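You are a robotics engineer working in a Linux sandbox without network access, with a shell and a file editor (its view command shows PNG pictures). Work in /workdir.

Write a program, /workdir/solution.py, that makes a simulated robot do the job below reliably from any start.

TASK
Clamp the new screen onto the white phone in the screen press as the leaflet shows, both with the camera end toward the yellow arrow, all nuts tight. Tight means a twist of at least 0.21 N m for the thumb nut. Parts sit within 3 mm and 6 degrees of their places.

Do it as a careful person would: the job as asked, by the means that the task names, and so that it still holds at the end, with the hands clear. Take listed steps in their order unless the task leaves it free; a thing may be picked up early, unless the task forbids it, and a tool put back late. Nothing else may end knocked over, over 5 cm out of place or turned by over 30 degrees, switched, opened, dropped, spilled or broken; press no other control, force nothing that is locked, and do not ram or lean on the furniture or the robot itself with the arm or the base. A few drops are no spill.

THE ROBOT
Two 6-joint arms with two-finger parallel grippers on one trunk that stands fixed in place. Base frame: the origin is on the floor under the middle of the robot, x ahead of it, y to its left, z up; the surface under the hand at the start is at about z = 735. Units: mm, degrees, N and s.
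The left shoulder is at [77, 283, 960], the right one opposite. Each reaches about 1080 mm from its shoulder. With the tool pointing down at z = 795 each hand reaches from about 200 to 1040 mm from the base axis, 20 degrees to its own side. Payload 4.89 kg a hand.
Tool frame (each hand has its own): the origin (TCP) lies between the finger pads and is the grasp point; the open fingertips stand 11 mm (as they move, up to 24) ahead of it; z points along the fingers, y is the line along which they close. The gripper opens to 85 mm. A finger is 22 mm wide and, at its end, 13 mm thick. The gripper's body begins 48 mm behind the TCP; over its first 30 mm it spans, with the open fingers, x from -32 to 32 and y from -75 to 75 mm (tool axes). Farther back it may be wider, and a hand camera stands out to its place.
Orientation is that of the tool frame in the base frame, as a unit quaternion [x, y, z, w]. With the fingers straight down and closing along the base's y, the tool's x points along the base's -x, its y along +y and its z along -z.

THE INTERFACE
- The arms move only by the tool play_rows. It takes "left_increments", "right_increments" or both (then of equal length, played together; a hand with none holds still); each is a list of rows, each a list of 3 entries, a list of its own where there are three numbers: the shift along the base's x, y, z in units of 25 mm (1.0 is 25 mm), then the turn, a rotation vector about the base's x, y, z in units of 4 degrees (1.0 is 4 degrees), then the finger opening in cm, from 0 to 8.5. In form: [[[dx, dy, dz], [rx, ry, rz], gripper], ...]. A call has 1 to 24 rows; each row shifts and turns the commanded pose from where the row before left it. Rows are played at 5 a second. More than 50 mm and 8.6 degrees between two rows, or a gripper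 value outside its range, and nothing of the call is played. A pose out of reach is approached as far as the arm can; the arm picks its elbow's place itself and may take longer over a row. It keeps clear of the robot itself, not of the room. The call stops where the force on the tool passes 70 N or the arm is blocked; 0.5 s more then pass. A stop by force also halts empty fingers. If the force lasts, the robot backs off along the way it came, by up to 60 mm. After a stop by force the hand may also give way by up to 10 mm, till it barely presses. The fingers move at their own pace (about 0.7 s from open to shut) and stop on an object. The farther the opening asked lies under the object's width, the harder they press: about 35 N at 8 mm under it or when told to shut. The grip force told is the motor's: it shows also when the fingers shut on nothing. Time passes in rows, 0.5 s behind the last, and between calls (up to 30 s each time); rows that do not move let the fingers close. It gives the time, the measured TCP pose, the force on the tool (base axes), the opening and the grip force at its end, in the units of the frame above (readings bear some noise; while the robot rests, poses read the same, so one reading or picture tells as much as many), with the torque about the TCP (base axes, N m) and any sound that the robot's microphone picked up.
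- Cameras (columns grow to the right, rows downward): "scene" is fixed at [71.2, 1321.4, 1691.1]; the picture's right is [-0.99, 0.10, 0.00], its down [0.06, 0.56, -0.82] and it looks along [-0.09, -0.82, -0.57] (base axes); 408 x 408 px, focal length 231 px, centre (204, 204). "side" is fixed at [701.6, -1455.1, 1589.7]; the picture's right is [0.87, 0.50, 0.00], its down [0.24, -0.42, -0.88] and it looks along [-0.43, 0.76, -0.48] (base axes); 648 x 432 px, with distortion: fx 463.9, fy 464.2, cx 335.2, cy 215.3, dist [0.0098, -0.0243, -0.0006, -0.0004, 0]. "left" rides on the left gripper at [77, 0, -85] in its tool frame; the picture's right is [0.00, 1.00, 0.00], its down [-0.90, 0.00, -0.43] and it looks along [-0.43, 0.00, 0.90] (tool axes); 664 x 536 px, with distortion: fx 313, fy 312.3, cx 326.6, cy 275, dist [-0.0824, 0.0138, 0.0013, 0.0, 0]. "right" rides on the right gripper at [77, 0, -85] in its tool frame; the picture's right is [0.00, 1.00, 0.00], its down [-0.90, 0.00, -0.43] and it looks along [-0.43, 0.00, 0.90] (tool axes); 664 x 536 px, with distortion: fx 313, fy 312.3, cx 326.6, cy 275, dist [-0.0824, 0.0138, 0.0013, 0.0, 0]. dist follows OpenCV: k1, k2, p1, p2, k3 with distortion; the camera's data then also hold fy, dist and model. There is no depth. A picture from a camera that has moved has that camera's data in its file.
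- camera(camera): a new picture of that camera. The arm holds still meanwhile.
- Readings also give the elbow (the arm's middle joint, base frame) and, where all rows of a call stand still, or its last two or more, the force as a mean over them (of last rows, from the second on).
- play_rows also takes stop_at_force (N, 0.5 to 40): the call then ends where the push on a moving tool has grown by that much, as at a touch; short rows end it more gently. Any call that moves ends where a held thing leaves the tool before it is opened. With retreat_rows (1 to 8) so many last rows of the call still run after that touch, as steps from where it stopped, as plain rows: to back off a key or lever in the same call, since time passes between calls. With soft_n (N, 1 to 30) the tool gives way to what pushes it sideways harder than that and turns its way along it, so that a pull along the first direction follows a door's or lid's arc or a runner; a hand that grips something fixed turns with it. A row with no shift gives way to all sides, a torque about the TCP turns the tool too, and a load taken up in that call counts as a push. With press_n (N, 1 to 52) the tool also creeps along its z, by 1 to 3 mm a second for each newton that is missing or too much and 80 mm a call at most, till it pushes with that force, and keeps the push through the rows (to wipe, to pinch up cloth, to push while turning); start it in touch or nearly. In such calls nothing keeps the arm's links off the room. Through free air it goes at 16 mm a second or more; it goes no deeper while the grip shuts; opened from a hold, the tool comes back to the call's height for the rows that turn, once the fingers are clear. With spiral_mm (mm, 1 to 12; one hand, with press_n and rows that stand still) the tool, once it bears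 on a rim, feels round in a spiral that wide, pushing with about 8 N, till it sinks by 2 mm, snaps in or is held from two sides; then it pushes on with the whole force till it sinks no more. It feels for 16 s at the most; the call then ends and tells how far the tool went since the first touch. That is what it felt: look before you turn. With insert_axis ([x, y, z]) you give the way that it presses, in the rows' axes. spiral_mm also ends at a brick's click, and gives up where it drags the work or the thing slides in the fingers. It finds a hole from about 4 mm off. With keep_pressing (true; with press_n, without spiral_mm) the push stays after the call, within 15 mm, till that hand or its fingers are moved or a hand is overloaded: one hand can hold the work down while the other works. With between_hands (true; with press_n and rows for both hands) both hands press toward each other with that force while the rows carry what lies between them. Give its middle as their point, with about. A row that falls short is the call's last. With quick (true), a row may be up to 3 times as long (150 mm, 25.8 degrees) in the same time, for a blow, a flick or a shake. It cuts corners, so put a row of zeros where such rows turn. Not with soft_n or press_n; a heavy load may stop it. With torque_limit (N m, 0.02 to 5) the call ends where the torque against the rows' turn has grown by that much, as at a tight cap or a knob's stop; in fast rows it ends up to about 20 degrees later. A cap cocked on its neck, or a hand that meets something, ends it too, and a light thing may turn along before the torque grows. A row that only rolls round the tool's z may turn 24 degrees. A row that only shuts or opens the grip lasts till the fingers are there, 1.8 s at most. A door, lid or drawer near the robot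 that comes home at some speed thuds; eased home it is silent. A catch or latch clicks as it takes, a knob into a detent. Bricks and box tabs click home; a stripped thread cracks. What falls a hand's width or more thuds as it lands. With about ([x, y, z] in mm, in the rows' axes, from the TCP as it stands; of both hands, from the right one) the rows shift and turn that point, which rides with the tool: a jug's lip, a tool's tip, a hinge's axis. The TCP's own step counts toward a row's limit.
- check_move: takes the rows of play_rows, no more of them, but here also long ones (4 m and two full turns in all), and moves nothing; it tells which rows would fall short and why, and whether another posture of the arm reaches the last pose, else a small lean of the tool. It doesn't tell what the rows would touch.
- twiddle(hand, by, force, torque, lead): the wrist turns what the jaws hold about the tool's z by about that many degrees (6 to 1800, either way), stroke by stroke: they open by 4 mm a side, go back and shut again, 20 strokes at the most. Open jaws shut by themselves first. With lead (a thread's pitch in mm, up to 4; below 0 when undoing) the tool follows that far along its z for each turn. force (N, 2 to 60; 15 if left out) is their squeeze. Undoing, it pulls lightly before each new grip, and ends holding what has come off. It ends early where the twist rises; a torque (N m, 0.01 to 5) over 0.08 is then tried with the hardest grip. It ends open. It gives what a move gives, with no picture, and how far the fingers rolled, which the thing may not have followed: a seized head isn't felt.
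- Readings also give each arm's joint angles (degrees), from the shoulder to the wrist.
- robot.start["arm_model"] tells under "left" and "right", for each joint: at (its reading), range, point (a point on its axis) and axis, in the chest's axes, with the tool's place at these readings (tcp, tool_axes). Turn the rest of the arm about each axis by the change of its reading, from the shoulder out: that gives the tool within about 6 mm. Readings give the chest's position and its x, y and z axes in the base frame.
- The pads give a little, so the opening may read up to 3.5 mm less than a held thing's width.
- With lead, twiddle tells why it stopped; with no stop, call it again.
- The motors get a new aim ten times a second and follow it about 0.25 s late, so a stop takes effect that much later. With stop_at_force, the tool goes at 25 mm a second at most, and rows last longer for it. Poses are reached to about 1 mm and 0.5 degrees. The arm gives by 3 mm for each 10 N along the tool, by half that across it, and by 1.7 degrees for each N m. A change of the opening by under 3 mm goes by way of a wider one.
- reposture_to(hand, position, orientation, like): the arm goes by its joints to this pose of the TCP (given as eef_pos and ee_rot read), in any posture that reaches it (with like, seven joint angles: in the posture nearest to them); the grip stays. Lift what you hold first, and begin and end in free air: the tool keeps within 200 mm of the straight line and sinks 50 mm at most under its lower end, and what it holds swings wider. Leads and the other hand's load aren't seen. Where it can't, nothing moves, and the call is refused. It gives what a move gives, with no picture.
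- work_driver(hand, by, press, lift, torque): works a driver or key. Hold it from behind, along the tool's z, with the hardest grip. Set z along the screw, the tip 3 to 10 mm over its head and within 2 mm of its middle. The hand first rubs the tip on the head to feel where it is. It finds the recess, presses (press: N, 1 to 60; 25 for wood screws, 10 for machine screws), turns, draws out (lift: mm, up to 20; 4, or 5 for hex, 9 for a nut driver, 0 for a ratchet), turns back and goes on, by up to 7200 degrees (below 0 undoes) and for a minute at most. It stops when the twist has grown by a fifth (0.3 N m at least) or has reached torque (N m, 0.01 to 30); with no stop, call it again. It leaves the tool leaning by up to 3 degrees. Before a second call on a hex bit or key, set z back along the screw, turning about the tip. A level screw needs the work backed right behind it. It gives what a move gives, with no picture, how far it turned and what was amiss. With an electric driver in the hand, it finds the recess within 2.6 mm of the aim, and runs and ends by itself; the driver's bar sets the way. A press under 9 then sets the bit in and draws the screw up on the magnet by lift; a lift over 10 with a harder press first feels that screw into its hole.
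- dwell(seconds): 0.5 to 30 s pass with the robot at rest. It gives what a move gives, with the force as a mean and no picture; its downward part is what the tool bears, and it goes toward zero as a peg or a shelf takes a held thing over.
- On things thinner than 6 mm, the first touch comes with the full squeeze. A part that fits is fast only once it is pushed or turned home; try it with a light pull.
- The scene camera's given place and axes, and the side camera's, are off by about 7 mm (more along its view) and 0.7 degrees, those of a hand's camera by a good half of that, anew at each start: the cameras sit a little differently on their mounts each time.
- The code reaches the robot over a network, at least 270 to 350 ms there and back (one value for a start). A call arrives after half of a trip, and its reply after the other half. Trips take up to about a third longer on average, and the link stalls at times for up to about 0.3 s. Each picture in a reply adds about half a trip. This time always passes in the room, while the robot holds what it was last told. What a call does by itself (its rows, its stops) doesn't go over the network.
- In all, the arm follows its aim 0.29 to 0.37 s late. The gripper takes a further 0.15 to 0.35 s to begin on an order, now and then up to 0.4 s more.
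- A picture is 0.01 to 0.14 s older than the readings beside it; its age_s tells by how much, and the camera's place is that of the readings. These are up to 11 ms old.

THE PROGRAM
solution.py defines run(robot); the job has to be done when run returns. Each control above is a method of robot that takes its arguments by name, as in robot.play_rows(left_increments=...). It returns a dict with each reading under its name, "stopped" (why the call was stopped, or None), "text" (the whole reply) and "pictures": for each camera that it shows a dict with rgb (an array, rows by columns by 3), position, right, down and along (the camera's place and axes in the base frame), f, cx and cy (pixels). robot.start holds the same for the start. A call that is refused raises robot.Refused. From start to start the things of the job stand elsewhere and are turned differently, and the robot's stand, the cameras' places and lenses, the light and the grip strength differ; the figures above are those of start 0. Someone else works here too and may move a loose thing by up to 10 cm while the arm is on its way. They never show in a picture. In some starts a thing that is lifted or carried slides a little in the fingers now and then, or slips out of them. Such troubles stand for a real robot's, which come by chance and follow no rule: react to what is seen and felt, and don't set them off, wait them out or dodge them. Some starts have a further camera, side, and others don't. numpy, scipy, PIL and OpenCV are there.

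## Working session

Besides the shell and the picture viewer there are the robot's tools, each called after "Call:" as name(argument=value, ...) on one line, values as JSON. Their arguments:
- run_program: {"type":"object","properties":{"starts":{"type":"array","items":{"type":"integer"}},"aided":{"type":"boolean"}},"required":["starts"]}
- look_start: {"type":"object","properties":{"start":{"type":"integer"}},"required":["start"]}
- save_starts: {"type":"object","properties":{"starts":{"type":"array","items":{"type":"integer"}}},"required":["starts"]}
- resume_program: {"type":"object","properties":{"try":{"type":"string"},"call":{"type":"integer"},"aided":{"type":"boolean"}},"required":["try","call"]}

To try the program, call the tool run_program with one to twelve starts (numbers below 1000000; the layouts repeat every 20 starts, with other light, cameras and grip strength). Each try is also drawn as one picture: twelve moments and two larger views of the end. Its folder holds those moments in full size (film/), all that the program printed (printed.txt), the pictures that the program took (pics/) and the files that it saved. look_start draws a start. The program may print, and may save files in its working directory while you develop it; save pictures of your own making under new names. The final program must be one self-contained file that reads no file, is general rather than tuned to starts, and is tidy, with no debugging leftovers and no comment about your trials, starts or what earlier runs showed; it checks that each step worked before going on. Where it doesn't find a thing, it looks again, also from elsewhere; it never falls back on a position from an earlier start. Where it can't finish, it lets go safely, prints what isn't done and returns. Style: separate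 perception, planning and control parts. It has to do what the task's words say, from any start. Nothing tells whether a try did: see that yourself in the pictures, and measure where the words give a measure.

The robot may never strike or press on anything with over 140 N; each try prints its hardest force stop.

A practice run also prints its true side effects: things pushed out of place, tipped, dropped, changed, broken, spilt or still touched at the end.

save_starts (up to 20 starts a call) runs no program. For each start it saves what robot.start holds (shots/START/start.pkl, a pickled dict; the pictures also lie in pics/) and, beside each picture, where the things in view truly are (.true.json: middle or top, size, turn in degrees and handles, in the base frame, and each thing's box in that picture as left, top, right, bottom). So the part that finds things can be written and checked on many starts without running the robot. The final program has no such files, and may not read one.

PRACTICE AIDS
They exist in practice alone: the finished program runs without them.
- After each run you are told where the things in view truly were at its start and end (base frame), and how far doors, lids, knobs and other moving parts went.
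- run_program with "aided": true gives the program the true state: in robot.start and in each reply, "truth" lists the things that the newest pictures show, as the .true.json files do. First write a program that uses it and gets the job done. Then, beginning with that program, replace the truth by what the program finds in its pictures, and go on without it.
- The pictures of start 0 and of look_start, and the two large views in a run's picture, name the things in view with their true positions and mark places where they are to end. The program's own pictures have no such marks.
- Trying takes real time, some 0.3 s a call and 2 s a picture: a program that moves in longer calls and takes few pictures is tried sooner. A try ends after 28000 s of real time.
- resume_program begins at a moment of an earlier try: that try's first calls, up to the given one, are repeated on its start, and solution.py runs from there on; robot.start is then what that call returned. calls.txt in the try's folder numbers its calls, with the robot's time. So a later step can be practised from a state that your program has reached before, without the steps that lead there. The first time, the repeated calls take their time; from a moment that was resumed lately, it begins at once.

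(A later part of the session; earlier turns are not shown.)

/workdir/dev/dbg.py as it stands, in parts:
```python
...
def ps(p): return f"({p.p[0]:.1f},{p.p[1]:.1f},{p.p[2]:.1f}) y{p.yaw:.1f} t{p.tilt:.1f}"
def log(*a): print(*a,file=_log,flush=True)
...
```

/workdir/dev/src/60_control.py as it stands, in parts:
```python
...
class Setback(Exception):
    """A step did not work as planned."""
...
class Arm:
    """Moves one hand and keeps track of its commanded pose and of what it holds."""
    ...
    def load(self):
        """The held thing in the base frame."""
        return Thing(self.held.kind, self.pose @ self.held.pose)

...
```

```bash
cd /workdir && cat dev/src/70_job.py
```

```text
# =============================================================================
# Control: looking, handling and the job itself
# =============================================================================

TABLE_HEIGHT = 735.0        # a first guess; the press's measured height replaces it
HIGH = 1060.0               # a height of the TCP that clears all on the table
FALL_HEIGHTS = (28.0, 42.0, 56.0, 70.0)


class Scout:
    """Takes a hand's camera around and keeps the bench up to date."""

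    def __init__(self, robot, arms):
        self.rounds = 0
        self.bench = Bench(self.locate_mat(robot, arms))

    @staticmethod
    def locate_mat(robot, arms):
        pictures = robot.start["pictures"]
        views = [View(pictures["scene"])] + [arm.view_of(pictures[arm.side]) for arm in arms]
        for arm, heading in itertools.product(arms, (0, 60, -60, 0)):
            mat = find_mat(views, TABLE_HEIGHT + MAT.height)
            if mat:
                return mat
            arm.move(Pose(downward(heading), arm.aim.p))
            views.append(arm.look())
        raise Setback("the mat with the press is not to be seen")

    @staticmethod
    def look_from(arm, choices):
        """A view from the first reachable pose of each list."""
        views = []
        for poses in choices:
            pose = next((pose for pose in poses if arm.reaches(pose) and arm.can_follow(*arm.way_to(pose))), None)
            if pose:
                arm.move(*arm.way_to(pose))
                views.append(arm.look())
                views[-1].free = views[-1].without([arm.load().body(2)] if arm.held else [])
        return views

    def survey(self, arm, heights=()):
        """Look the whole mat over, and the press from three sides."""
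        bench = self.bench
        for _ in range(4):
            views = self.look_from(arm, survey_viewpoints(bench.mat, self.rounds))
            self.rounds += 1
            if not bench.find_press(views):
                bench.lay_mat(find_mat(views, bench.level) or bench.mat)
                continue
            views += self.look_from(arm, press_viewpoints(bench.press))
            if bench.measure_press(views) if arm.mount.calibrated else bench.calibrate(arm.mount, views):
                bench.measure_mat(views)
                bench.loose = [thing for thing in bench.loose if thing.quality > 0.8]
                bench.update(views, heights)
                return
        raise Setback("the press is not to be seen")

    def glance(self, arm):
        """Bring what the camera sees from here up to date."""
        view, bench = arm.look(), self.bench
        if share_in_sight(Thing(PRESS, bench.press), view) > 0.7 and not bench.measure_press([view]):
            raise Setback("the press is not where it was")
        bench.update([view])

    def check_seat(self, arm, seat):
        """Look down on a seat; gives the part in it."""
        view = arm.look()
        part = self.bench.placed(seat).body(0.5)
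        seen = self.bench.measure_press([view], [part]) and self.bench.seen_in(seat, [view])
        if not seen:
            raise Setback(f"the {seat.kind.name} is not seen in its place")
        return seen


class Handler:
    """What one arm does with the parts."""

    def __init__(self, arm, bench):
        self.arm, self.bench = arm, bench

    def hover(self, grasp):
        self.arm.asked_opening = grasp.opening
        self.arm.move(*self.arm.way_to(grasp.hover(self.bench.level)))

    def rise(self):
        """Straight up, slowly at first, until the hand clears the press."""
        arm, height = self.arm, self.bench.level + HOVER_HEIGHT
        arm.move(arm.aim.raised(12), step=6)
        arm.move(arm.aim.at_height(max(height, arm.aim.p[2] + 30) if arm.aim.p[2] < height + 20 else arm.aim.p[2]))

    def reach_down(self, grasp):
        """Put the open fingers on both sides of the thing; for a shallow hold, feel for what it lies on."""
        arm, shallow = self.arm, grasp.depth < 3.6
        if arm.asked_opening != grasp.opening:
            arm.grip(grasp.opening)
        arm.move(grasp.standoff().at_height(arm.aim.p[2]), grasp.standoff().raised(5), step=30)
        arm.settle(grasp.standoff(), 0.7)
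        if arm.feel(grasp.pose.advanced(grasp.swing + 1.5 if shallow else 0), 4):
            depth = (grasp.level_with_top.inverse() @ arm.pose).p[2] + tip_reach(grasp.opening)
            if depth < min(0.4 * grasp.depth, grasp.depth - 2):
                raise Setback(f"the fingers did not get down beside the {grasp.thing.kind.name}")
            arm.move(arm.pose.advanced((1.0 if shallow else -0.2) - grasp.swing))
        elif shallow:
            arm.move(grasp.pose)

    def pick(self, grasp):
        arm, kind = self.arm, grasp.thing.kind
        self.bench.failed_grasps.append(grasp.pose)
        self.reach_down(grasp)
        arm.grip(kind.width - 9)
        if not arm.grips(kind):
            raise Setback(f"the fingers did not close on the {kind.name}")
        arm.held = grasp.held()
        arm.held.pose.p = (arm.pose.inverse() @ grasp.face).p * [1, 0, 1]
        self.bench.loose.remove(grasp.thing)
        arm.move(arm.aim.raised(10), step=5)
        self.bench.failed_grasps.pop()

    def carry(self, goals, rise):
        """Take the held thing to `rise` above the best of the tool poses; gives that pose."""
        arm, terrain = self.arm, Terrain(self.bench)
        for goal in sorted(goals, key=arm.effort):
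            above = goal.raised(rise)
            if arm.reaches(goal) and arm.reaches(above):
                hang = max(pose.p[2] - (arm.held.kind.body(pose @ arm.held.pose)[:, 2]).min() for pose in (arm.aim, goal))
                path = carrying_path(arm.waypoints([above], 35), max(hang, tip_reach(arm.opening)), terrain)
                if arm.can_follow(*path[::4], goal):
                    arm.move(*path)
                    return goal
        return None

    def release(self):
        arm = self.arm
        width, arm.held = arm.held.kind.width, None
        arm.grip(width + 9)
        self.rise()

    def set_aside(self, origin):
        """Lay the held thing down on a free spot of the mat."""
        arm, kind = self.arm, self.arm.held.kind
        for spot in free_spots(kind, origin, self.bench):
            goals = [goal for pose in (spot, spot.nudged(HALF_TURN))
                     for goal in tool_poses_for(arm.held, Thing(kind, pose))]
            goal = self.carry(goals, 18)
            if goal:
                arm.feel(goal.raised(-3), 4)
                self.bench.loose.append(Thing(kind, arm.load().pose, MIN_QUALITY))
                return self.release()
        raise Setback(f"there is no room to lay the {kind.name} down")

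    def aim_at(self, seat):
        """Measure the held part and the press in one picture; gives the tool pose that seats the part."""
        arm, bench, kind = self.arm, self.bench, seat.kind
        view = arm.look()
        spread = (4, 1, 1, 1, 2, 3) if kind.is_round else (5, 1.5, 4, 4, 5, 2)
        seen = fit_pose(kind, arm.load().pose, [view], spread, WIDE[1:])
        if seen.quality < 0.7:
            seen = fit_pose(kind, arm.load().pose, [view], LOOSE, (16, 11) + WIDE)
        if seen.quality < 0.55:
            raise Setback(f"the {kind.name} is not seen in the fingers")
        arm.held = Thing(kind, arm.pose.inverse() @ seen.pose)
        if not bench.measure_press([view], [seen.body(1)]):
            raise Setback("the press is not where it was")
        goal = min(tool_poses_for(arm.held, bench.placed(seat)), key=lambda pose: pose.gap_to(arm.pose)[1])
        if goal.tilt < 2:
            goal = Pose(downward(goal.heading), goal.p)
            goal = goal.shifted(bench.placed(seat).pose.p - goal.apply(laid_flat(arm.held).p))
        if not hand_clears(goal, kind, bench):
            raise Setback(f"the {kind.name} sits too far askew in the fingers")
        return goal

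    def push_home(self, goal):
        """Lower the held part as far as it goes; gives the height that is left."""
        arm = self.arm
        for _ in range(4):
            before = arm.pose.p[2]
            arm.feel(arm.aim.at_height(goal.p[2] - 2.5), 10)
            left = arm.pose.p[2] - goal.p[2]
            if left < 1.5 or before - arm.pose.p[2] < 1 or (arm.held.kind is NUT and left < THREAD_ENTRY + 2):
                break
        return left

    def insert(self, seat):
        """Bring the held part into its seat, a nut onto its thread; the fingers keep hold of it."""
        arm, kind = self.arm, seat.kind
        bottom = seat.pose.p[2] - kind.height
        entry = (GUIDE.height if kind in LAYERS else STUD.height) - bottom + 2
        enough = THREAD_ENTRY + 2.5 if kind is NUT else 2.2
        if not self.carry(tool_poses_for(arm.held, self.bench.placed(seat)), STUD.height - bottom + 7):
            raise Setback(f"the {self.arm.side} arm cannot bring the {kind.name} to its place")
        goal = self.aim_at(seat)
        for attempt in range(3):
            if kind in LAYERS or attempt or goal.tilt > 2 or np.linalg.norm((goal.p - arm.pose.p)[:2]) > 4:
                arm.move(goal.at_height(max(arm.aim.p[2], goal.p[2] + entry + 2)), goal.raised(entry + 2), step=15)
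                goal = self.aim_at(seat)
            arm.settle(goal.raised(entry))
            left = self.push_home(goal)
            if attempt and left > max(enough, entry - 6):
                arm.feel_for_hole()
                left = self.push_home(goal)
            if left < enough:
                return goal
            arm.move(arm.aim.at_height(goal.p[2] + entry + 2), step=6)
        raise Setback(f"the {kind.name} does not go into its place")

    def screw(self, torque):
        """Turn the nut between the fingers until it resists with the torque; gives the angle turned."""
        arm, turned = self.arm, 0.0
        for _ in range(5):
            arm.twiddle(1080, lead=THREAD_PITCH, torque=torque)
            turned += float(arm.reply["fingers rolled"])
            if float(arm.reply["fingers rolled"]) < 900:
                return turned
        raise Setback("the thumb nut does not draw tight")


class Job:
    """The leaflet's steps in their order, each checked and, if need be, tried again."""

    ATTEMPTS = 7
    SNUG, TIGHT = 0.08, 0.3

    def __init__(self, robot):
        self.robot = robot
        self.arms = [Arm(robot, "right"), Arm(robot, "left")]      # the working one first
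        self.to_do = seats()
        self.scout = self.bench = None

    @property
    def arm(self):
        return self.arms[0]

    @property
    def hand(self):
        return Handler(self.arm, self.bench)

    def run(self):
        self.scout = Scout(self.robot, self.arms)
        self.bench = self.scout.bench
        if self.bench.mat.p[1] > 0:
            self.arms.reverse()
        self.park(self.arms[1])
        self.scout.survey(self.arm)
        while self.to_do:
            self.persist(self.fit_part, self.to_do[0])
            self.to_do.pop(0)
        self.tighten_nuts()

    def gateway(self):
        """A high pose over the mat, by which an arm comes and goes."""
        return Pose(downward(0), (min(self.bench.mat.p[0], 550), self.bench.mat.p[1], HIGH))

    def park(self, arm):
        if arm.aim.p[2] < HIGH - 80:
            arm.move(self.gateway().at_height(max(arm.aim.p[2], self.bench.level + HOVER_HEIGHT + 30)), self.gateway())
        arm.move(Pose(downward(0), (450, 560 * np.sign(arm.chain.points[0, 1]), HIGH + 20)))
        arm.parked = True

    def change_arms(self):
        self.park(self.arm)
        self.arms.reverse()
        self.arm.parked = False
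        self.arm.move(self.gateway(), self.gateway().at_height(self.bench.level + HOVER_HEIGHT + 30))
        if not self.arm.mount.calibrated:
            self.scout.survey(self.arm)

    def persist(self, step, seat):
        """Do a step; after a setback, take stock and begin it anew."""
        for attempt in range(self.ATTEMPTS):
            try:
                if attempt:
                    self.take_stock(seat)
                return step(seat)
            except Setback as setback:
                print(f"{seat.kind.name}: {setback}")
        raise Setback(f"the {seat.kind.name} failed {self.ATTEMPTS} times")

    def take_stock(self, seat):
        """Get clear, look everything over and empty the hand."""
        arm, bench = self.arm, self.bench
        if not arm.held and arm.opening < seat.kind.width + 6:
            arm.grip(min(arm.opening + 8, FULL_OPENING))
        self.hand.rise()
        self.scout.survey(arm, () if arm.held else FALL_HEIGHTS)
        if arm.held:
            self.hand.set_aside(bench.press)
            self.scout.glance(arm)
        elif seat not in bench.mounted and bench.seen_in(seat, bench.views):
            bench.mount(seat)

    def fetch(self, seat):
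        """Take the part for a seat in hand, first moving whatever is in its way."""
        bench, moved, surveyed, looked = self.bench, [], False, False
        for _ in range(20):
            if not bench.of_kind(seat.kind) and not surveyed:
                self.scout.survey(self.arm)
                surveyed = True
            arm, grasp, is_part = next_pick(bench.placed(seat), self.arms, bench, moved)
            if grasp is None:
                break
            if arm is not self.arm:
                self.change_arms()
            elif not (looked and arm.is_near(grasp.pose)):
                self.hand.hover(grasp)
                self.scout.glance(arm)
                looked = True
            else:
                self.hand.pick(grasp)
                if is_part:
                    return
                self.hand.set_aside(grasp.thing.pose)
                self.scout.glance(arm)
                moved.append(grasp.thing.kind)
                surveyed = False
        raise Setback("it is not to be found within reach")

    def fit_part(self, seat):
        if seat not in self.bench.mounted:
            self.fetch(seat)
            self.hand.insert(seat)
            if seat.kind is NUT:
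                self.hand.screw(self.SNUG)
                self.hand.rise()
            else:
                self.hand.release()
            self.scout.check_seat(self.arm, seat)
            self.bench.mount(seat)

    def tighten(self, seat):
        """Turn a mounted nut tight; gives the angle that took."""
        bench, arm = self.bench, self.arm
        nut = bench.placed(seat)
        for looked in False, True:
            grasp = best_grasp(arm, [nut], bench)
            if grasp is None:
                raise Setback("the fingers have no room beside it")
            if not looked:
                self.hand.hover(grasp)
                nut = self.scout.check_seat(arm, seat)
                nut = Thing(NUT, nut.pose.levelled())
        self.hand.reach_down(grasp)
        turned = self.hand.screw(self.TIGHT)
        self.hand.rise()
        return turned

    def tighten_nuts(self):
        nuts = [seat for seat in self.bench.mounted if seat.kind is NUT]
        for _ in range(2):
            turned = [self.persist(self.tighten, seat) for seat in nuts]

    def finish(self):
        if self.bench:
            self.park(self.arm)


def run(robot):
    job = Job(robot)
    try:
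        job.run()
    except Setback as setback:
        print("Stopped:", setback, [seat.kind.name for seat in job.to_do])
    job.finish()
```

```bash
cd /workdir && cat dev/dbg.py dev/build.sh dev/show.py dev/devlib.py; ls; ls runs 2>/dev/null | tail -20
```

```text
import pickle,time,traceback,re
np.set_printoptions(precision=2,suppress=True,linewidth=170)
_log=open('log.txt','w');_n=[0];_calls=[0];_J=[None]
def ps(p): return f"({p.p[0]:.1f},{p.p[1]:.1f},{p.p[2]:.1f}) y{p.yaw:.1f} t{p.tilt:.1f}"
def log(*a): print(*a,file=_log,flush=True)
def _extra(a): return [l for l in a.reply['text'].split('\n') if not l.startswith(('left','right','chest','clock','stopped'))] or ''
def st(a,tag): log(f"  [{tag}] #{_calls[0]} t={a.reply['clock']} {ps(a.pose)} F{a.force} w={a.opening} g={a.reply[a.side+'_gripper_force']}", (a.reply['stopped'] or '')[:60 if 'changed by' in (a.reply['stopped'] or '') else 300], _extra(a))
class _R:
    def __init__(s,r): s._r=r;s.start=r.start;s.Refused=r.Refused
    def __getattr__(s,k):
        f=getattr(s._r,k)
        def g(**kw):
            _calls[0]+=1;o=f(**kw)
            if k=='camera':
                _n[0]+=1;a=[a for a in _J[0].arms if a.side==kw['camera']][0];b=_J[0].bench
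                pickle.dump({**a.reply,**o,'mount':a.mount.values,'press':(b.press.R,b.press.p) if b and b.press else None,'held':(a.held.kind.name,a.held.pose.R,a.held.pose.p) if a.held else None},open(f'v{_n[0]:03d}.pkl','wb'))
            if k=='check_move' and any('fall short' in x for x in o): log('    check_move:',o['text'][:200].replace('\n',' '))
            return o
        return g
def _wrap(cls,name,after=None,before=None):
    f=getattr(cls,name)
    def g(s,*a,**k):
        if before: before(s,*a,**k)
        r=f(s,*a,**k)
        if after: after(s,r,*a,**k)
        return r
    setattr(cls,name,g)
def _things(b): return '; '.join(f'{t.kind.name[:6]} {ps(t.pose)} q{t.quality:.2f}' for t in b.loose)
_wrap(Job,'__init__',lambda s,r,*a:_J.__setitem__(0,s))
_wrap(Job,'persist',before=lambda s,step,seat:log(f'== {step.__name__} {seat.kind.name} #{_calls[0]} t={s.arm.reply["clock"]}'))
_wrap(Job,'change_arms',before=lambda s:log('CHANGE ARMS'))
_wrap(Job,'take_stock',before=lambda s,seat:st(s.arm,'TAKE STOCK'))
_wrap(Scout,'survey',lambda s,r,arm,*a:log(f'  survey {arm.side} pic{_n[0]} press {ps(s.bench.press)} mount {arm.mount.values-arm.mount.nominal} unexpl {int(s.bench.unexplained.sum()*2.25)}\n     ',_things(s.bench)))
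_wrap(Scout,'check_seat',lambda s,r,arm,seat:log(f'  seat pic{_n[0]} q{r.quality:.2f} {ps(s.bench.placed(seat).pose.inverse()@r.pose)}'))
_wrap(Handler,'hover',lambda s,r,g:log(f'  hover pic{_n[0]+1} {g.thing.kind.name} {ps(g.thing.pose)} h{g.pose.heading:.0f}'))
_wrap(Handler,'reach_down',lambda s,r,g:st(s.arm,f'down dz={(g.pose.inverse()@s.arm.pose).p}'),lambda s,g:log(f'  grasp {g.thing.kind.name} {ps(g.thing.pose)} q{g.thing.quality:.2f} h{g.pose.heading:.0f} held{g.held().pose.p} tilt{g.pose.tilt:.0f} open{g.opening:.0f} depth{g.depth:.1f} cost{g.cost:.1f}'))
_wrap(Handler,'pick',lambda s,r,g:st(s.arm,'picked'))
_wrap(Handler,'set_aside',lambda s,r,o:log('  set aside',ps(s.bench.loose[-1].pose)))
_h=[None]
_wrap(Handler,'aim_at',lambda s,r,seat:log(f'  aim pic{_n[0]} held {s.arm.held.pose.p} d{(_h[0].inverse()@s.arm.held.pose).p}{turn_vector((_h[0].inverse()@s.arm.held.pose).R)} q{_q[-2:]} dpress {s.bench.press.p-_h[1].p}'),lambda s,seat:_h.__setitem__(slice(None),[s.arm.held.pose,s.bench.press]))
_wrap(Handler,'push_home',lambda s,r,g:st(s.arm,f'pushed {s.arm.pose.p-g.p}'))
_wrap(Arm,'feel',lambda s,r,g,f:r and st(s,f'  touch{f} left {s.pose.p[2]-g.p[2]:.1f}'))
_wrap(Arm,'feel_for_hole',lambda s,r:st(s,'spiral'))
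_wrap(Arm,'twiddle',lambda s,r,by,**k:st(s,f'twiddle {by} {k} T{s.reply[s.side+"_torque"]}'))
_q=[];_fp=fit_pose
def fit_pose(*a,**k):
    r=_fp(*a,**k);_q.append(round(float(r.quality),2));del _q[:-4];return r
_si=Setback.__init__
def _sinit(s,m): _si(s,m);log(f'!! SETBACK #{_calls[0]} pic{_n[0]} q{_q}',m)
Setback.__init__=_sinit
_run=run
def run(robot):
    try:_run(_R(robot))
    except Exception: log(traceback.format_exc());raise
    log('END',_calls[0],_n[0],_J[0].arm.reply['clock'])
cd /workdir/dev; cat src/*.py "$@" > /workdir/solution.py; python -m pyflakes /workdir/solution.py 2>/dev/null; python -c "import ast;ast.parse(open('/workdir/solution.py').read())"
from devlib import *
KINDS={k.name:k for k in PARTS}
def lv(run,n):
    m={};v=loadv(f'/workdir/runs/{run}/v{n:03d}.pkl',m);v.mount.values=v.o['mount'];v.press=Pose(*v.o['press']) if v.o.get('press') else None
    h=v.o.get('held');v.held=Thing(KINDS[h[0]],v.tool@Pose(h[1],h[2])) if h else None
    return v
if __name__=='__main__':
    ims=[]
    for a in sys.argv[1:]:
        r,ns=a.split(':');r=glob.glob(f'/workdir/runs/{r.replace("_","_start")}')[0].split('/')[-1]
        for n in ns.split(','):
            im=draw(lv(r,int(n)),mask=False);cv2.putText(im,f'{r} {n}',(5,525),0,.7,(0,255,255),2);ims.append(im)
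    im=grid(ims,min(3,len(ims)));k=min(1,1400/im.shape[1]);cv2.imwrite('/tmp/a.png',cv2.resize(im,None,fx=k,fy=k,interpolation=cv2.INTER_AREA))
import glob,pickle,json,sys,time
for _f in sorted(glob.glob('/workdir/dev/src/[1-9]*.py')): exec(compile(open(_f).read(),_f,'exec'))
np.set_printoptions(precision=2,suppress=True,linewidth=170)
def loadv(f,mounts):
    o=pickle.load(open(f,'rb'));h=list(o['pictures'])[0];p=o['pictures'][h]
    tool=Pose(Rotation.from_quat(o[h+'_ee_rot']).as_matrix(),o[h+'_eef_pos'])
    if h not in mounts: mounts[h]=Mount(p,tool)
    v=View(p,tool,o[h+'_grip_width'],mounts[h]);v.o=o;v.name=f.split('/')[-1];return v
def ps(p): return f"({p.p[0]:.1f},{p.p[1]:.1f},{p.p[2]:.1f}) yaw {p.yaw:.1f} tilt {p.tilt:.1f}"
def draw(v,items=(),k=1,crop=None,mask=True):
    im=np.clip(v.image[:,:,::-1],0,255).astype(np.uint8).copy()
    im=cv2.resize(im,None,fx=k,fy=k,interpolation=cv2.INTER_CUBIC)
    if mask:
        cs,_=cv2.findContours(cv2.resize(v.free,None,fx=k,fy=k,interpolation=cv2.INTER_NEAREST),cv2.RETR_LIST,cv2.CHAIN_APPROX_NONE);cv2.drawContours(im,cs,-1,(255,0,255),1)
    for kind,pose in items:
        for a in v.project(pose.apply(kind.edges[:,:3])): cv2.circle(im,tuple(np.round((a+.5)*k-.5).astype(int)),1,(0,255,0),-1)
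    if crop: im=im[int(crop[1]*k):int(crop[3]*k),int(crop[0]*k):int(crop[2]*k)]
    return im
def grid(L,n):
    L=list(L)
    while len(L)%n:L.append(np.zeros_like(L[0]))
    return np.vstack([np.hstack(L[i:i+n]) for i in range(0,len(L),n)])
NAMES={'screen press base':PRESS,'red rubber bed':BED,'white phone body':PHONE,'new screen':SCREEN,'yellow rubber pad':PAD,'pressure plate':PLATE,'cross bar':BAR,'rubber buffer':BUFFER,'thumb nut':NUT}
def truth_pose(t):
    k=NAMES[t['name']];c=t['centre']
    return k,Pose.level(c[0],c[1],751 if k is PRESS else c[2]+k.height/2,t['yaw']+90)
def loadrun(d,cal=True):
    m={};V=[loadv(f,m) for f in sorted(glob.glob(d+'/v*.pkl'))];T=[]
    for v in V:
        for t in v.o['truth']:
            if t['name'] in NAMES and not any(u['name']==t['name'] and np.linalg.norm(np.subtract(u['centre'],t['centre']))<5 for u in T):T.append(t)
    T=[truth_pose(t) for t in T];press=[p for k,p in T if k is PRESS][0]
    if cal:press=fit_pose(PRESS,press,V[4:7],(20,20,10,.01,.01,10),(14,10)+WIDE,mount=V[0].mount).pose
    return V,T,press
RUNS=sorted(glob.glob('/workdir/runs/00[89]_*'))
dev
pics
runs
shots
solution.py
start0
008_start41
008_start42
008_start43
008_start44
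008_start45
008_start46
008_start47
008_start48
008_start49
009_start50
009_start52
009_start54
009_start56
009_start57
009_start58
009_start59
010_start60
010_start62
010_start64
010_start78
```

```bash
cd /workdir/runs/010_start60 && ls && cat calls.txt && cat log.txt && cat printed.txt | head -30; cd /workdir; python - <<'E'
import json,glob
for f in glob.glob('runs/010_start60/*.json')[:3]: print(f)
E
ls shots/0 shots/0/pics
```

```text
calls.txt
film
film.png
log.txt
pics
printed.txt
solution.py
1 3.1 s play_rows
2 3.4 s check_move
3 6.3 s play_rows
4 7.9 s play_rows
5 9.5 s play_rows
6 12.2 s play_rows
7 13.8 s play_rows
8 15.4 s play_rows
!! SETBACK #5 pic0 q[] the right arm fell short of its goal
!! SETBACK #8 pic0 q[] the right arm fell short of its goal
Traceback (most recent call last):
  File "solution.py", line 1706, in run
    try:_run(_R(robot))
        ~~~~^^^^^^^^^^^
  File "solution.py", line 1652, in run
    job.finish()
    ~~~~~~~~~~^^
  File "solution.py", line 1643, in finish
    self.park(self.arm)
    ~~~~~~~~~^^^^^^^^^^
  File "solution.py", line 1545, in park
    arm.move(self.gateway().at_height(max(arm.aim.p[2], self.bench.level + HOVER_HEIGHT + 30)), self.gateway())
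    ~~~~~~~~^^^^^^^^^^^^^^^^^^^^^^^^^^^^^^^^^^^^^^^^^^^^^^^^^^^^^^^^^^^^^^^^^^^^^^^^^^^^^^^^^^^^^^^^^^^^^^^^^^^
  File "solution.py", line 1259, in move
    raise Setback(f"the {self.side} arm fell short of its goal")
<run_path>.Setback: the right arm fell short of its goal

Stopped: the right arm fell short of its goal ['red bed', 'phone', 'screen', 'yellow pad', 'pressure plate', 'cross bar', 'cross bar', 'buffer', 'buffer', 'buffer', 'buffer', 'thumb nut', 'thumb nut', 'thumb nut', 'thumb nut']
Traceback (most recent call last):
  File "solution.py", line 1706, in run
    try:_run(_R(robot))
        ~~~~^^^^^^^^^^^
  File "solution.py", line 1652, in run
    job.finish()
    ~~~~~~~~~~^^
  File "solution.py", line 1643, in finish
    self.park(self.arm)
    ~~~~~~~~~^^^^^^^^^^
  File "solution.py", line 1545, in park
    arm.move(self.gateway().at_height(max(arm.aim.p[2], self.bench.level + HOVER_HEIGHT + 30)), self.gateway())
    ~~~~~~~~^^^^^^^^^^^^^^^^^^^^^^^^^^^^^^^^^^^^^^^^^^^^^^^^^^^^^^^^^^^^^^^^^^^^^^^^^^^^^^^^^^^^^^^^^^^^^^^^^^^
  File "solution.py", line 1259, in move
    raise Setback(f"the {self.side} arm fell short of its goal")
<run_path>.Setback: the right arm fell short of its goal
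shots/0:
pics
start.pkl

shots/0/pics:
000_left.json
000_left.png
000_left.true.json
000_right.json
000_right.png
000_right.true.json
000_scene.json
000_scene.png
000_scene.true.json
000_side.json
000_side.png
000_side.true.json
```

```bash
cd /workdir/runs/010_start62 && cut -c1-330 log.txt | head -150
```

```text
  survey right pic7 press (316.9,-22.8,751.0) y1.8 t0.0 mount [ 0.22 -1.35 -2.81 -0.15  0.01  0.06] unexpl 465
      phone (583.3,166.9,743.2) y87.5 t0.5 q1.00; thumb  (283.1,-149.5,751.0) y-8.5 t0.7 q1.00; thumb  (285.1,-204.6,751.0) y-11.3 t1.1 q1.00; thumb  (558.5,-72.1,751.0) y-4.9 t0.1 q1.00; yellow (469.9,-70.6,749.6) y68.4 t1.2 q1.00; red be (458.6,182.2,749.2) y179.2 t1.1 q1.00; cross  (294.7,193.9,745.0) y170.9 t0.3 q1.00; thumb
== fit_part red bed #22 t=35.5
  hover pic8 red bed (458.6,182.2,749.2) y179.2 t1.1 h-1
  grasp red bed (458.3,182.0,749.2) y179.1 t1.1 q0.99 h-1 held[ 0.    0.   14.96] tilt0 open70 depth4.5 cost1.0
  [down dz=[ 0.12 -0.05 -0.06]] #30 t=55.1 (458.2,182.0,764.2) y179.1 t0.1 F[ 0.9 -0.4  0.4] w=70.5 g=0.0  
  [picked] #32 t=59.8 (458.2,181.8,774.4) y179.1 t0.3 F[ 0.3 -0.5 -1. ] w=58.0 g=44.2  
  aim pic9 held [-0.44  0.05 15.3 ] d[-0.32 -0.05 -0.18][ 0.14 -0.9   0.07] q[0.96, 0.92] dpress [0.26 0.04 0.  ]
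  aim pic10 held [-0.46  0.15 15.4 ] d[-0.02 -0.1  -0.1 ][0.21 0.19 0.06] q[0.93, 0.78] dpress [-0.31  0.02  0.  ]
  [pushed [-0.02  0.17 -0.25]] #42 t=76.5 (316.4,-22.7,771.3) y-178.3 t0.7 F[ 0.5 -0.4  4.3] w=58.0 g=44.3  
!! SETBACK #46 pic11 q[0.93, 0.78, 0.93, 0.94] the red bed is not seen in its place
  [TAKE STOCK] #46 t=82.2 (315.2,-20.7,861.3) y-178.2 t0.2 F[-0.2  0.1 -0.6] w=66.7 g=0.1  
  survey right pic18 press (316.8,-23.0,751.0) y1.8 t0.0 mount [ 0.22 -1.35 -2.81 -0.15  0.01  0.06] unexpl 0
      phone (583.2,166.6,743.3) y87.5 t0.5 q1.00; cross  (294.7,193.5,745.0) y170.9 t0.3 q1.00; thumb  (558.3,-72.2,751.0) y-4.9 t0.1 q1.00; thumb  (283.1,-149.3,751.0) y-8.6 t0.7 q1.00; thumb  (285.3,-204.1,751.0) y-11.4 t1.1 q0.99; yellow (469.8,-70.7,749.6) y68.5 t1.2 q0.99; cross  (415.5,225.1,745.0) y87.0 t0.2 q0.99; pressu
== fit_part phone #69 t=117.2
  hover pic19 phone (583.2,166.6,743.3) y87.5 t0.5 h87
  grasp phone (583.1,166.9,743.2) y87.5 t0.5 q1.00 h87 held[-16.     0.    13.96] tilt0 open66 depth5.5 cost16.8
  [down dz=[ 1.68  0.78 -1.31]] #76 t=132.4 (581.5,149.3,758.5) y-92.4 t0.1 F[0.  0.1 0.1] w=66.7 g=0.0  
  [picked] #78 t=136.2 (581.8,149.7,768.7) y-92.4 t0.3 F[ 0.5 -0.3 -0.9] w=58.3 g=37.3  
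!! SETBACK #81 pic20 q[0.99, 0.96, 0.9, 0.78] the phone sits too far askew in the fingers
  [TAKE STOCK] #81 t=141.0 (298.1,-24.9,840.2) y-178.6 t0.3 F[-0.4 -0.4 -0.8] w=58.3 g=37.5  
  survey right pic27 press (316.9,-22.8,751.0) y1.8 t0.0 mount [ 0.22 -1.35 -2.81 -0.15  0.01  0.06] unexpl 11
      cross  (294.7,193.6,745.0) y170.9 t0.3 q1.00; thumb  (285.3,-204.0,751.0) y-11.4 t1.1 q1.00; thumb  (225.1,-143.0,751.0) y-12.7 t1.1 q1.00; yellow (469.7,-70.7,749.6) y68.4 t1.2 q0.99; thumb  (283.1,-149.3,751.0) y-8.5 t0.7 q0.99; pressu (466.6,-206.0,751.7) y1.8 t11.5 q0.99; cross  (415.3,225.2,745.0) y87.0 t0.2 q0.99; th
  [  touch4 left 3.1] #107 t=186.7 (407.9,101.2,759.0) y-135.0 t0.2 F[-0.4 -0.3  1.2] w=58.3 g=37.6 stopped in row 11 (right hand): the force on the tool change 
  set aside (420.4,113.8,743.1) y44.8 t0.2
  hover pic29 phone (420.5,113.5,743.1) y44.8 t0.2 h45
  grasp phone (420.4,113.3,743.1) y44.8 t0.2 q0.95 h45 held[ 0.    0.   13.96] tilt0 open70 depth5.5 cost0.8
  [down dz=[ 0.62 -0.02  1.68]] #118 t=202.9 (420.0,112.9,755.4) y-135.1 t0.1 F[ 0.3 -1.  -0.5] w=69.8 g=0.0  
  [picked] #120 t=207.2 (420.4,112.7,766.1) y-135.1 t0.1 F[-0.4 -0.1 -0.4] w=58.1 g=44.6  
  aim pic30 held [-0.61  0.15 13.66] d[ 0.2   0.15 -0.18][ 0.1  -0.21 -0.06] q[0.85, 0.91] dpress [-0.    0.01  0.  ]
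  aim pic31 held [-0.22  0.13 13.55] d[-0.39 -0.01  0.1 ][-0.1  -0.2  -0.04] q[0.78, 0.81] dpress [0.11 0.13 0.  ]
  [pushed [-0.06 -0.47 -0.23]] #130 t=223.3 (316.7,-23.3,775.3) y-178.2 t0.0 F[-1.8 -2.   9.3] w=58.1 g=44.7  
  seat pic32 q0.94 (0.1,-0.4,-0.1) y-0.1 t0.4
== fit_part screen #134 t=229.4
  hover pic33 yellow pad (469.9,-70.5,749.6) y68.5 t1.2 h69
  grasp yellow pad (469.5,-70.7,749.6) y68.4 t1.2 q0.99 h68 held[ 0.    0.   14.96] tilt0 open70 depth4.5 cost1.0
  [down dz=[ 0.56 -0.28  0.76]] #142 t=242.8 (469.6,-71.3,763.8) y-111.2 t0.3 F[ 0.3  0.4 -0.2] w=70.0 g=0.1  
  [picked] #144 t=247.2 (470.1,-70.7,774.6) y-111.2 t0.2 F[0.7 0.3 0.3] w=58.1 g=44.8  
  [  touch4 left 3.9] #147 t=254.2 (418.3,114.7,757.3) y-134.7 t0.2 F[ 0.8  0.8 -0.2] w=58.1 g=44.0 stopped in row 11 (right hand): the force on the tool change 
  set aside (418.6,115.0,742.9) y45.3 t0.2
  hover pic35 screen (505.9,11.8,746.0) y-3.1 t0.2 h-3
  grasp screen (506.3,11.3,746.0) y-3.1 t0.2 q1.00 h-3 held[ 0.    0.   15.96] tilt0 open70 depth3.5 cost0.0
  [down dz=[ 1.04 -0.95  0.72]] #161 t=276.0 (505.2,10.4,761.2) y176.8 t0.3 F[-0.3 -0.4 -0.3] w=70.0 g=0.1  
  [picked] #163 t=280.4 (505.4,10.7,771.6) y176.8 t0.3 F[0.5 0.9 0.1] w=58.0 g=44.2  
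  aim pic36 held [-0.73  0.07 15.49] d[-0.21  0.07  0.14][-1.43 -0.37  0.07] q[0.99, 0.91] dpress [-0.19 -0.04  0.  ]
  aim pic37 held [-0.72  0.1  15.47] d[-0.02  0.02  0.02][ 0.02 -0.01  0.04] q[0.99, 0.79] dpress [-0.18  0.03  0.  ]
  [pushed [ 0.16 -0.09  0.25]] #170 t=291.6 (316.2,-22.9,780.4) y-178.1 t0.1 F[-1.2 -2.5  6.3] w=58.0 g=44.7  
  seat pic38 q1.00 (-0.1,0.1,0.3) y0.1 t0.1
== fit_part yellow pad #174 t=297.2
  hover pic39 yellow pad (420.0,114.2,742.8) y44.6 t0.2 h45
  grasp yellow pad (419.3,115.0,742.8) y44.5 t0.2 q1.00 h45 held[ 0.    0.   14.96] tilt0 open70 depth4.5 cost1.0
  [down dz=[-0.31  0.19  0.62]] #181 t=308.4 (419.4,115.3,757.1) y-135.3 t0.1 F[0.4 0.  0. ] w=71.0 g=0.0  
  [picked] #183 t=312.2 (419.2,115.5,766.6) y-135.3 t0.2 F[ 0.5 -0.2 -0.3] w=57.7 g=36.9  
  aim pic40 held [ 0.57  0.1  15.37] d[-0.25  0.1  -0.93][-0.04 -0.43 -0.17] q[0.99, 0.88] dpress [-0.06 -0.19  0.  ]
  aim pic41 held [ 0.02  0.09 15.49] d[ 0.55 -0.01 -0.12][ 0.06  0.24 -0.01] q[0.95, 0.87] dpress [-0.15 -0.11  0.  ]
  [  touch10 left 9.1] #190 t=322.7 (317.2,-22.5,791.1) y-178.2 t0.2 F[-0.5  0.8  0.3] w=57.7 g=36.2 stopped in row 7 (right hand): the force on the tool changed 
  [  touch10 left 8.1] #191 t=324.3 (317.2,-22.6,790.1) y-178.2 t0.3 F[-1.  -0.4 -0.6] w=57.7 g=35.9 stopped in row 4 (right hand): the force on the tool changed 
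  [pushed [ 0.36  0.19 -0.47]] #192 t=326.3 (317.3,-22.8,784.0) y-178.1 t0.3 F[-1.6 -1.3  4.5] w=57.7 g=36.4  
  seat pic42 q1.00 (0.3,0.1,-0.3) y-0.0 t0.1
== fit_part pressure plate #196 t=332.0
  hover pic43 pressure plate (466.6,-206.0,751.7) y1.8 t11.5 h2
  grasp pressure plate (466.8,-205.9,751.7) y1.7 t11.5 q1.00 h2 held[-12.    -0.99   5.03] tilt0 open70 depth8.8 cost5.9
!! SETBACK #204 pic43 q[0.94, 1.0, 1.0, 0.98] the right arm fell short of its goal
  [TAKE STOCK] #204 t=344.4 (455.4,-202.5,776.4) y-178.2 t2.2 F[ 0.1  9.4 14. ] w=71.9 g=4.3  
!! SETBACK #207 pic43 q[0.94, 1.0, 1.0, 0.98] the right arm fell short of its goal
  [TAKE STOCK] #207 t=349.2 (454.8,-205.2,783.0) y-177.9 t0.3 F[1.2 3.9 1.8] w=69.5 g=0.1  
  survey right pic50 press (316.7,-22.9,751.0) y1.8 t0.0 mount [ 0.22 -1.35 -2.81 -0.15  0.01  0.06] unexpl 0
      thumb  (558.3,-72.1,751.0) y-5.0 t0.1 q1.00; thumb  (283.0,-149.3,751.0) y-8.6 t0.7 q1.00; thumb  (285.2,-204.0,751.0) y-11.5 t1.0 q1.00; cross  (294.6,193.5,745.0) y170.9 t0.3 q1.00; pressu (466.5,-206.2,751.6) y1.8 t11.5 q0.99; cross  (415.3,225.0,745.0) y87.0 t0.2 q0.99; thumb  (225.1,-143.1,751.0) y-12.8 t1.1 q0.98; bu
  hover pic51 pressure plate (466.5,-206.2,751.6) y1.8 t11.5 h2
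  grasp pressure plate (466.5,-205.9,751.7) y1.6 t11.5 q1.00 h2 held[ 0.   -0.5   8.93] tilt6 open66 depth7.7 cost6.7
!! SETBACK #237 pic51 q[0.99, 0.99, 1.0, 0.98] the right arm fell short of its goal
  [TAKE STOCK] #237 t=398.7 (468.2,-204.5,785.9) y-178.8 t2.9 F[-1.8 11.9 20.3] w=68.0 g=4.0  
!! SETBACK #240 pic51 q[0.99, 0.99, 1.0, 0.98] the right arm fell short of its goal
  [TAKE STOCK] #240 t=403.6 (467.1,-207.8,791.9) y-178.4 t5.2 F[1.6 0.4 4.7] w=66.3 g=2.5  
  survey right pic58 press (316.8,-22.9,751.0) y1.8 t0.0 mount [ 0.22 -1.35 -2.81 -0.15  0.01  0.06] unexpl 0
      thumb  (558.4,-72.1,751.0) y-5.0 t0.1 q1.00; thumb  (283.1,-149.3,751.0) y-8.5 t0.7 q1.00; thumb  (285.2,-204.2,751.0) y-11.6 t1.0 q1.00; cross  (294.7,193.5,745.0) y170.9 t0.3 q0.98; thumb  (225.2,-143.2,751.0) y-12.9 t1.1 q0.98; pressu (466.6,-206.2,751.6) y1.8 t11.5 q0.97; cross  (415.5,225.0,745.0) y87.0 t0.2 q0.97; bu
  hover pic59 pressure plate (466.6,-206.2,751.6) y1.8 t11.5 h2
  grasp pressure plate (466.6,-205.9,751.7) y1.7 t11.5 q1.00 h2 held[16.   -0.5   9.13] tilt6 open70 depth7.4 cost7.2
  [down dz=[ 0.77 -0.04 -0.28]] #271 t=457.6 (481.8,-205.9,761.1) y-178.3 t5.8 F[-1.2  0.  -1.3] w=70.0 g=0.1  
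  [picked] #273 t=461.3 (482.3,-205.9,771.5) y-178.3 t5.7 F[-0.5 -0.4 -2.1] w=58.3 g=38.3  
  aim pic60 held [14.99 -0.31  9.61] d[ 0.22 -0.31 -0.04][ 0.22 -0.48  0.07] q[0.9, 0.9] dpress [0.25 0.23 0.  ]
  aim pic61 held [15.05 -0.33  9.5 ] d[-0.05 -0.01  0.12][ 0.09  0.08 -0.04] q[0.92, 0.83] dpress [-0.04 -0.06  0.  ]
  [pushed [-0.12  0.12 -1.69]] #280 t=472.3 (331.9,-22.4,789.8) y-178.2 t0.0 F[0.1 0.9 2.3] w=58.3 g=38.3  
  seat pic62 q1.00 (-0.1,-0.5,-1.3) y-0.0 t0.7
== fit_part cross bar #284 t=478.0
  hover pic63 cross bar (415.5,225.0,745.0) y87.0 t0.2 h87
  grasp cross bar (415.2,225.4,745.0) y87.0 t0.2 q0.99 h87 held[ 0.    0.   16.81] tilt0 open32 depth7.5 cost0.6
  [down dz=[-0.78 -0.43 -1.23]] #293 t=494.4 (415.7,226.2,763.0) y-92.9 t0.3 F[-0.3  0.   0. ] w=31.8 g=0.1  
  [picked] #295 t=498.2 (415.1,225.9,773.3) y-92.9 t0.3 F[ 0.6  0.2 -0.6] w=20.1 g=37.7  
  aim pic64 held [ 0.87  0.07 17.85] d[-0.07  0.07  0.39][-0.38  0.46 -0.16] q[0.99, 0.83] dpress [-0.63  0.06  0.  ]
  [pushed [-0.4   0.26 -0.28]] #302 t=512.3 (352.2,-20.4,804.6) y-88.1 t0.1 F[-1.2 -0.5  7.6] w=20.1 g=37.7  
  seat pic65 q1.00 (0.5,0.2,0.0) y-0.1 t1.0
== fit_part cross bar #306 t=518.4
  hover pic66 cross bar (294.6,193.9,745.0) y170.9 t0.3 h-9
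  grasp cross bar (294.5,193.7,745.0) y170.8 t0.3 q0.99 h-9 held[ 0.    0.   16.81] tilt0 open32 depth7.5 cost0.6
  [down dz=[-0.24  0.09 -0.03]] #315 t=534.1 (294.8,193.7,761.8) y170.9 t0.0 F[0.4 0.9 0.2] w=31.7 g=0.0  
  [picked] #317 t=537.8 (296.0,192.8,772.2) y170.9 t0.0 F[1.2 0.3 0.2] w=20.1 g=35.7  
  aim pic67 held [ 0.25  0.02 15.82] d[ 0.01 -0.02  1.01][-0.41 -0.56  0.03] q[0.96, 0.88] dpress [0.32 0.27 0.  ]
  [pushed [-0.14  0.54  0.14]] #323 t=551.3 (280.7,-23.0,803.0) y-88.4 t0.2 F[-0.6 -0.6  5.7] w=20.1 g=36.2  
  seat pic68 q1.00 (1.1,0.2,-0.6) y-0.2 t0.3
== fit_part buffer #327 t=557.4
  hover pic69 buffer (273.9,77.1,749.0) y0.1 t0.2 h60
  grasp buffer (274.1,77.6,749.0) y0.1 t0.2 q0.96 h60 held[ 0.    0.   12.84] tilt0 open31 depth11.5 cost0.4
  [down dz=[0.01 0.31 0.3 ]] #335 t=571.2 (273.8,77.7,761.5) y-119.5 t0.1 F[-0.3  0.4  0.3] w=31.0 g=0.0  
  [picked] #337 t=574.9 (273.2,78.6,771.6) y-119.5 t0.1 F[ 0.5  0.3 -0.7] w=17.7 g=31.3  
  aim pic70 held [-0.32  0.1  12.55] d[0.03 0.25 0.18][ 0.07 -0.19  0.  ] q[1.0, 0.85] dpress [-0.1   0.39 -0.  ]
  [pushed [ 0.07 -0.46 -1.05]] #342 t=584.2 (351.3,23.9,810.5) y-117.9 t0.1 F[-0.6 -0.1  4.2] w=17.7 g=30.8  
  seat pic71 q0.90 (0.4,-0.2,-1.3) y0.0 t0.3
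== fit_part buffer #346 t=589.7
  hover pic72 buffer (357.2,131.7,749.0) y0.1 t0.5 h60
  grasp buffer (357.1,131.5,749.0) y0.1 t0.5 q0.96 h60 held[ 0.    0.   12.84] tilt0 open31 depth11.5 cost0.4
  [down dz=[ 0.07 -0.81  1.3 ]] #354 t=602.9 (357.8,131.0,760.5) y-119.6 t0.1 F[0.1 0.7 0.4] w=30.8 g=0.2  
  [picked] #356 t=606.8 (357.6,130.7,769.8) y-119.6 t0.1 F[ 1.  -0.5  0. ] w=17.8 g=31.8  
  aim pic73 held [-0.91  0.06 12.71] d[0.33 0.68 0.23][-0.49  0.76  0.02] q[0.97, 0.8] dpress [0.24 0.91 0.  ]
  [pushed [ 0.37 -0.8  -0.74]] #361 t=616.7 (282.6,-70.6,811.0) y-118.2 t0.3 F[-6.  -2.1  7. ] w=17.8 g=31.9  
  seat pic74 q0.95 (0.2,-0.1,0.5) y0.0 t0.1
== fit_part buffer #365 t=622.1
  hover pic75 buffer (339.8,-201.4,749.0) y0.1 t0.5 h45
  grasp buffer (339.9,-201.1,749.0) y0.1 t0.5 q0.96 h45 held[ 0.    0.   12.84] tilt0 open31 depth11.5 cost0.4
  [down dz=[-0.57 -0.66  0.6 ]] #372 t=633.5 (340.8,-201.2,761.2) y-135.0 t0.1 F[-0.9  0.1 -0.2] w=30.9 g=0.1  
  [picked] #374 t=637.4 (340.8,-201.3,771.0) y-135.0 t0.1 F[0.  0.4 1.2] w=17.5 g=32.1  
  aim pic76 held [ 0.18  0.08 12.19] d[0.21 0.32 0.04][-0.05  0.18  0.  ] q[1.0, 0.81] dpress [-0.62  0.3   0.  ]
  [pushed [-0.2   0.16 -0.67]] #379 t=646.9 (353.8,-67.2,810.5) y-133.1 t0.3 F[-0.3  0.3  7.5] w=17.5 g=31.4  
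  seat pic77 q0.75 (-0.2,0.2,-0.4) y0.0 t0.3
== fit_part buffer #383 t=652.4
  hover pic78 buffer (294.5,121.9,749.0) y0.1 t0.2 h60
  grasp buffer (294.6,122.0,749.0) y0.1 t0.2 q0.96 h60 held[ 0.    0.   12.84] tilt0 open31 depth11.5 cost0.4
  [down dz=[ 0.05 -0.39 -0.7 ]] #391 t=665.1 (294.9,121.8,762.5) y-120.0 t0.1 F[0.4 0.6 0.5] w=30.7 g=0.1  
  [picked] #393 t=668.7 (294.6,121.9,772.9) y-119.5 t0.1 F[ 0.8 -0.1  0.3] w=19.0 g=36.5  
  aim pic79 held [-0.28  0.06 13.84] d[ 0.05  0.2  -0.1 ][ 0.06  0.07 -0.  ] q[1.0, 0.94] dpress [ 0.16  0.33 -0.  ]
  [pushed [-0.26 -0.17 -1.32]] #401 t=682.1 (279.1,21.9,811.5) y-118.2 t0.4 F[-0.2 -1.2  4.6] w=19.0 g=36.8  
  seat pic80 q0.90 (0.1,-0.0,-2.0) y0.0 t0.2
== fit_part thumb nut #405 t=687.4
  hover pic81 thumb nut (225.1,-143.2,751.0) y-12.9 t1.0 h59
  grasp thumb nut (224.7,-143.4,751.0) y-13.1 t1.0 q1.00 h59 held[ 0.    0.   10.45] tilt0 open38 depth13.5 cost0.4
  [down dz=[-0.25 -0.04  1.42]] #412 t=699.9 (224.9,-143.2,760.0) y-121.3 t0.1 F[-0.4 -1.  -0.2] w=38.8 g=0.0  
  [picked] #414 t=703.5 (224.8,-143.2,770.6) y-121.0 t0.1 F[ 0.6 -0.1 -0.7] w=28.0 g=38.9  
  aim pic82 held [-0.35 -0.04  9.77] d[0.22 0.53 0.06][-0.52  0.03 -0.32] q[0.95, 0.86] dpress [-0.37  0.14 -0.  ]
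  [  touch10 left 8.4] #422 t=715.9 (351.1,24.2,828.7) y-105.7 t0.2 F[-0.5 -1.1 -0.1] w=28.0 g=39.3 stopped in row 7 (right hand): the force on the tool changed 
  [pushed [ 0.11 -0.16  5.93]] #422 t=715.9 (351.1,24.2,828.7) y-105.7 t0.2 F[-0.5 -1.1 -0.1] w=28.0 g=39.3 stopped in row 7 (right hand): the force on the tool changed 
  [twiddle 1080 {'lead': 1.25, 'torque': 0.08} T[0.0, 0.01, 0.03]] #423 t=784.3 (350.9,24.4,825.9) y74.0 t0.7 F[ 0.1 -0.3 -0.2] w=41.6 g=0.1  ['fingers rolled: 1080.0', 'strokes: 7']
  [twiddle 1080 {'lead': 1.25, 'torque': 0.08} T[-0.02, -0.01, -0.03]] #424 t=849.4 (350.8,24.4,823.5) y74.0 t0.8 F[ 0.4  0.  -0.6] w=41.6 g=0.1  ['fingers rolled: 900.0', 'strokes: 6']
  [twiddle 1080 {'lead': 1.25, 'torque': 0.08} T[-0.03, -0.01, 0.01]] #425 t=911.2 (350.6,23.8,822.1) y-110.4 t1.2 F[ 0.1  0.3 -0.6] w=41.6 g=0.1 the twist at the wrist rose to the torque asked for ['fingers rolled: 421.0', 'strokes: 7']
!! SETBACK #428 pic83 q[1.0, 1.0, 0.39, 0.63] the thumb nut is not seen in its place
  [TAKE STOCK] #428 t=914.2 (350.9,23.9,865.9) y-110.4 t1.2 F[-0.6 -0.6  0.4] w=41.6 g=0.0  
  survey right pic90 press (316.7,-22.8,751.0) y1.8 t0.0 mount [ 0.22 -1.35 -2.81 -0.15  0.01  0.06] unexpl 0
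      thumb  (283.0,-149.3,751.0) y-8.6 t0.7 q1.00; thumb  (285.2,-204.1,751.0) y-11.7 t1.0 q1.00; thumb  (558.2,-72.1,751.0) y-5.0 t0.1 q0.98
== fit_part thumb nut #451 t=949.9
  hover pic91 thumb nut (283.0,-149.3,751.0) y-8.6 t0.7 h63
  grasp thumb nut (283.0,-149.4,751.0) y-8.6 t0.7 q1.00 h63 held[ 0.    0.   10.45] tilt0 open38 depth13.5 cost0.4
```

View /workdir/runs/010_start60/film.png

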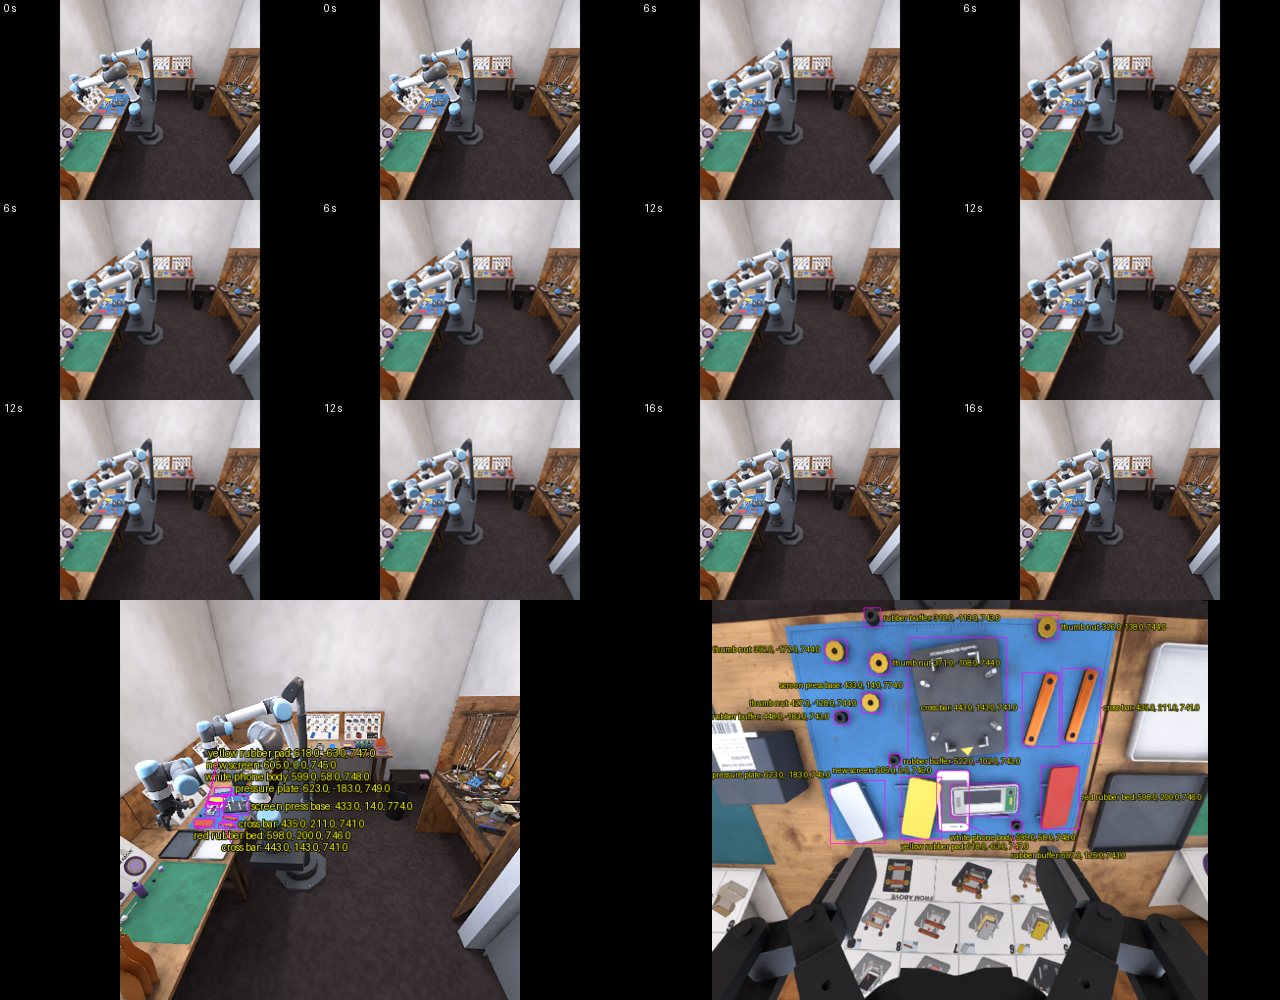

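```bash
cd /workdir/runs/010_start60 && ls film pics; cd /workdir; python - <<'E'
import json
for c in ['scene']:
    for t in json.load(open(f'shots/0/pics/000_{c}.true.json')): print(t)
E
```

```text
film:
00_0s.png
01_0s.png
02_6s.png
03_6s.png
04_6s.png
05_6s.png
06_12s.png
07_12s.png
08_12s.png
09_12s.png
10_16s.png
11_16s.png

pics:
000_left.json
000_left.png
000_right.json
000_right.png
000_scene.json
000_scene.png
000_side.json
000_side.png
time_s
things
```

```bash
cd /workdir/dev && cat > diag.py <<'E'
_pl=Arm.play
def _play(s,poses,**k):
    r=_pl(s,poses,**k)
    log('PLAY',s.side,len(poses),'goal',ps(poses[-1]),'got',ps(s.pose),s.reply['text'].replace('\n',' | '))
    return r
Arm.play=_play
def _look(s): raise Setback('diag end')
Arm.look=_look
E
bash build.sh dbg.py diag.py
```

```text
(no output)
```

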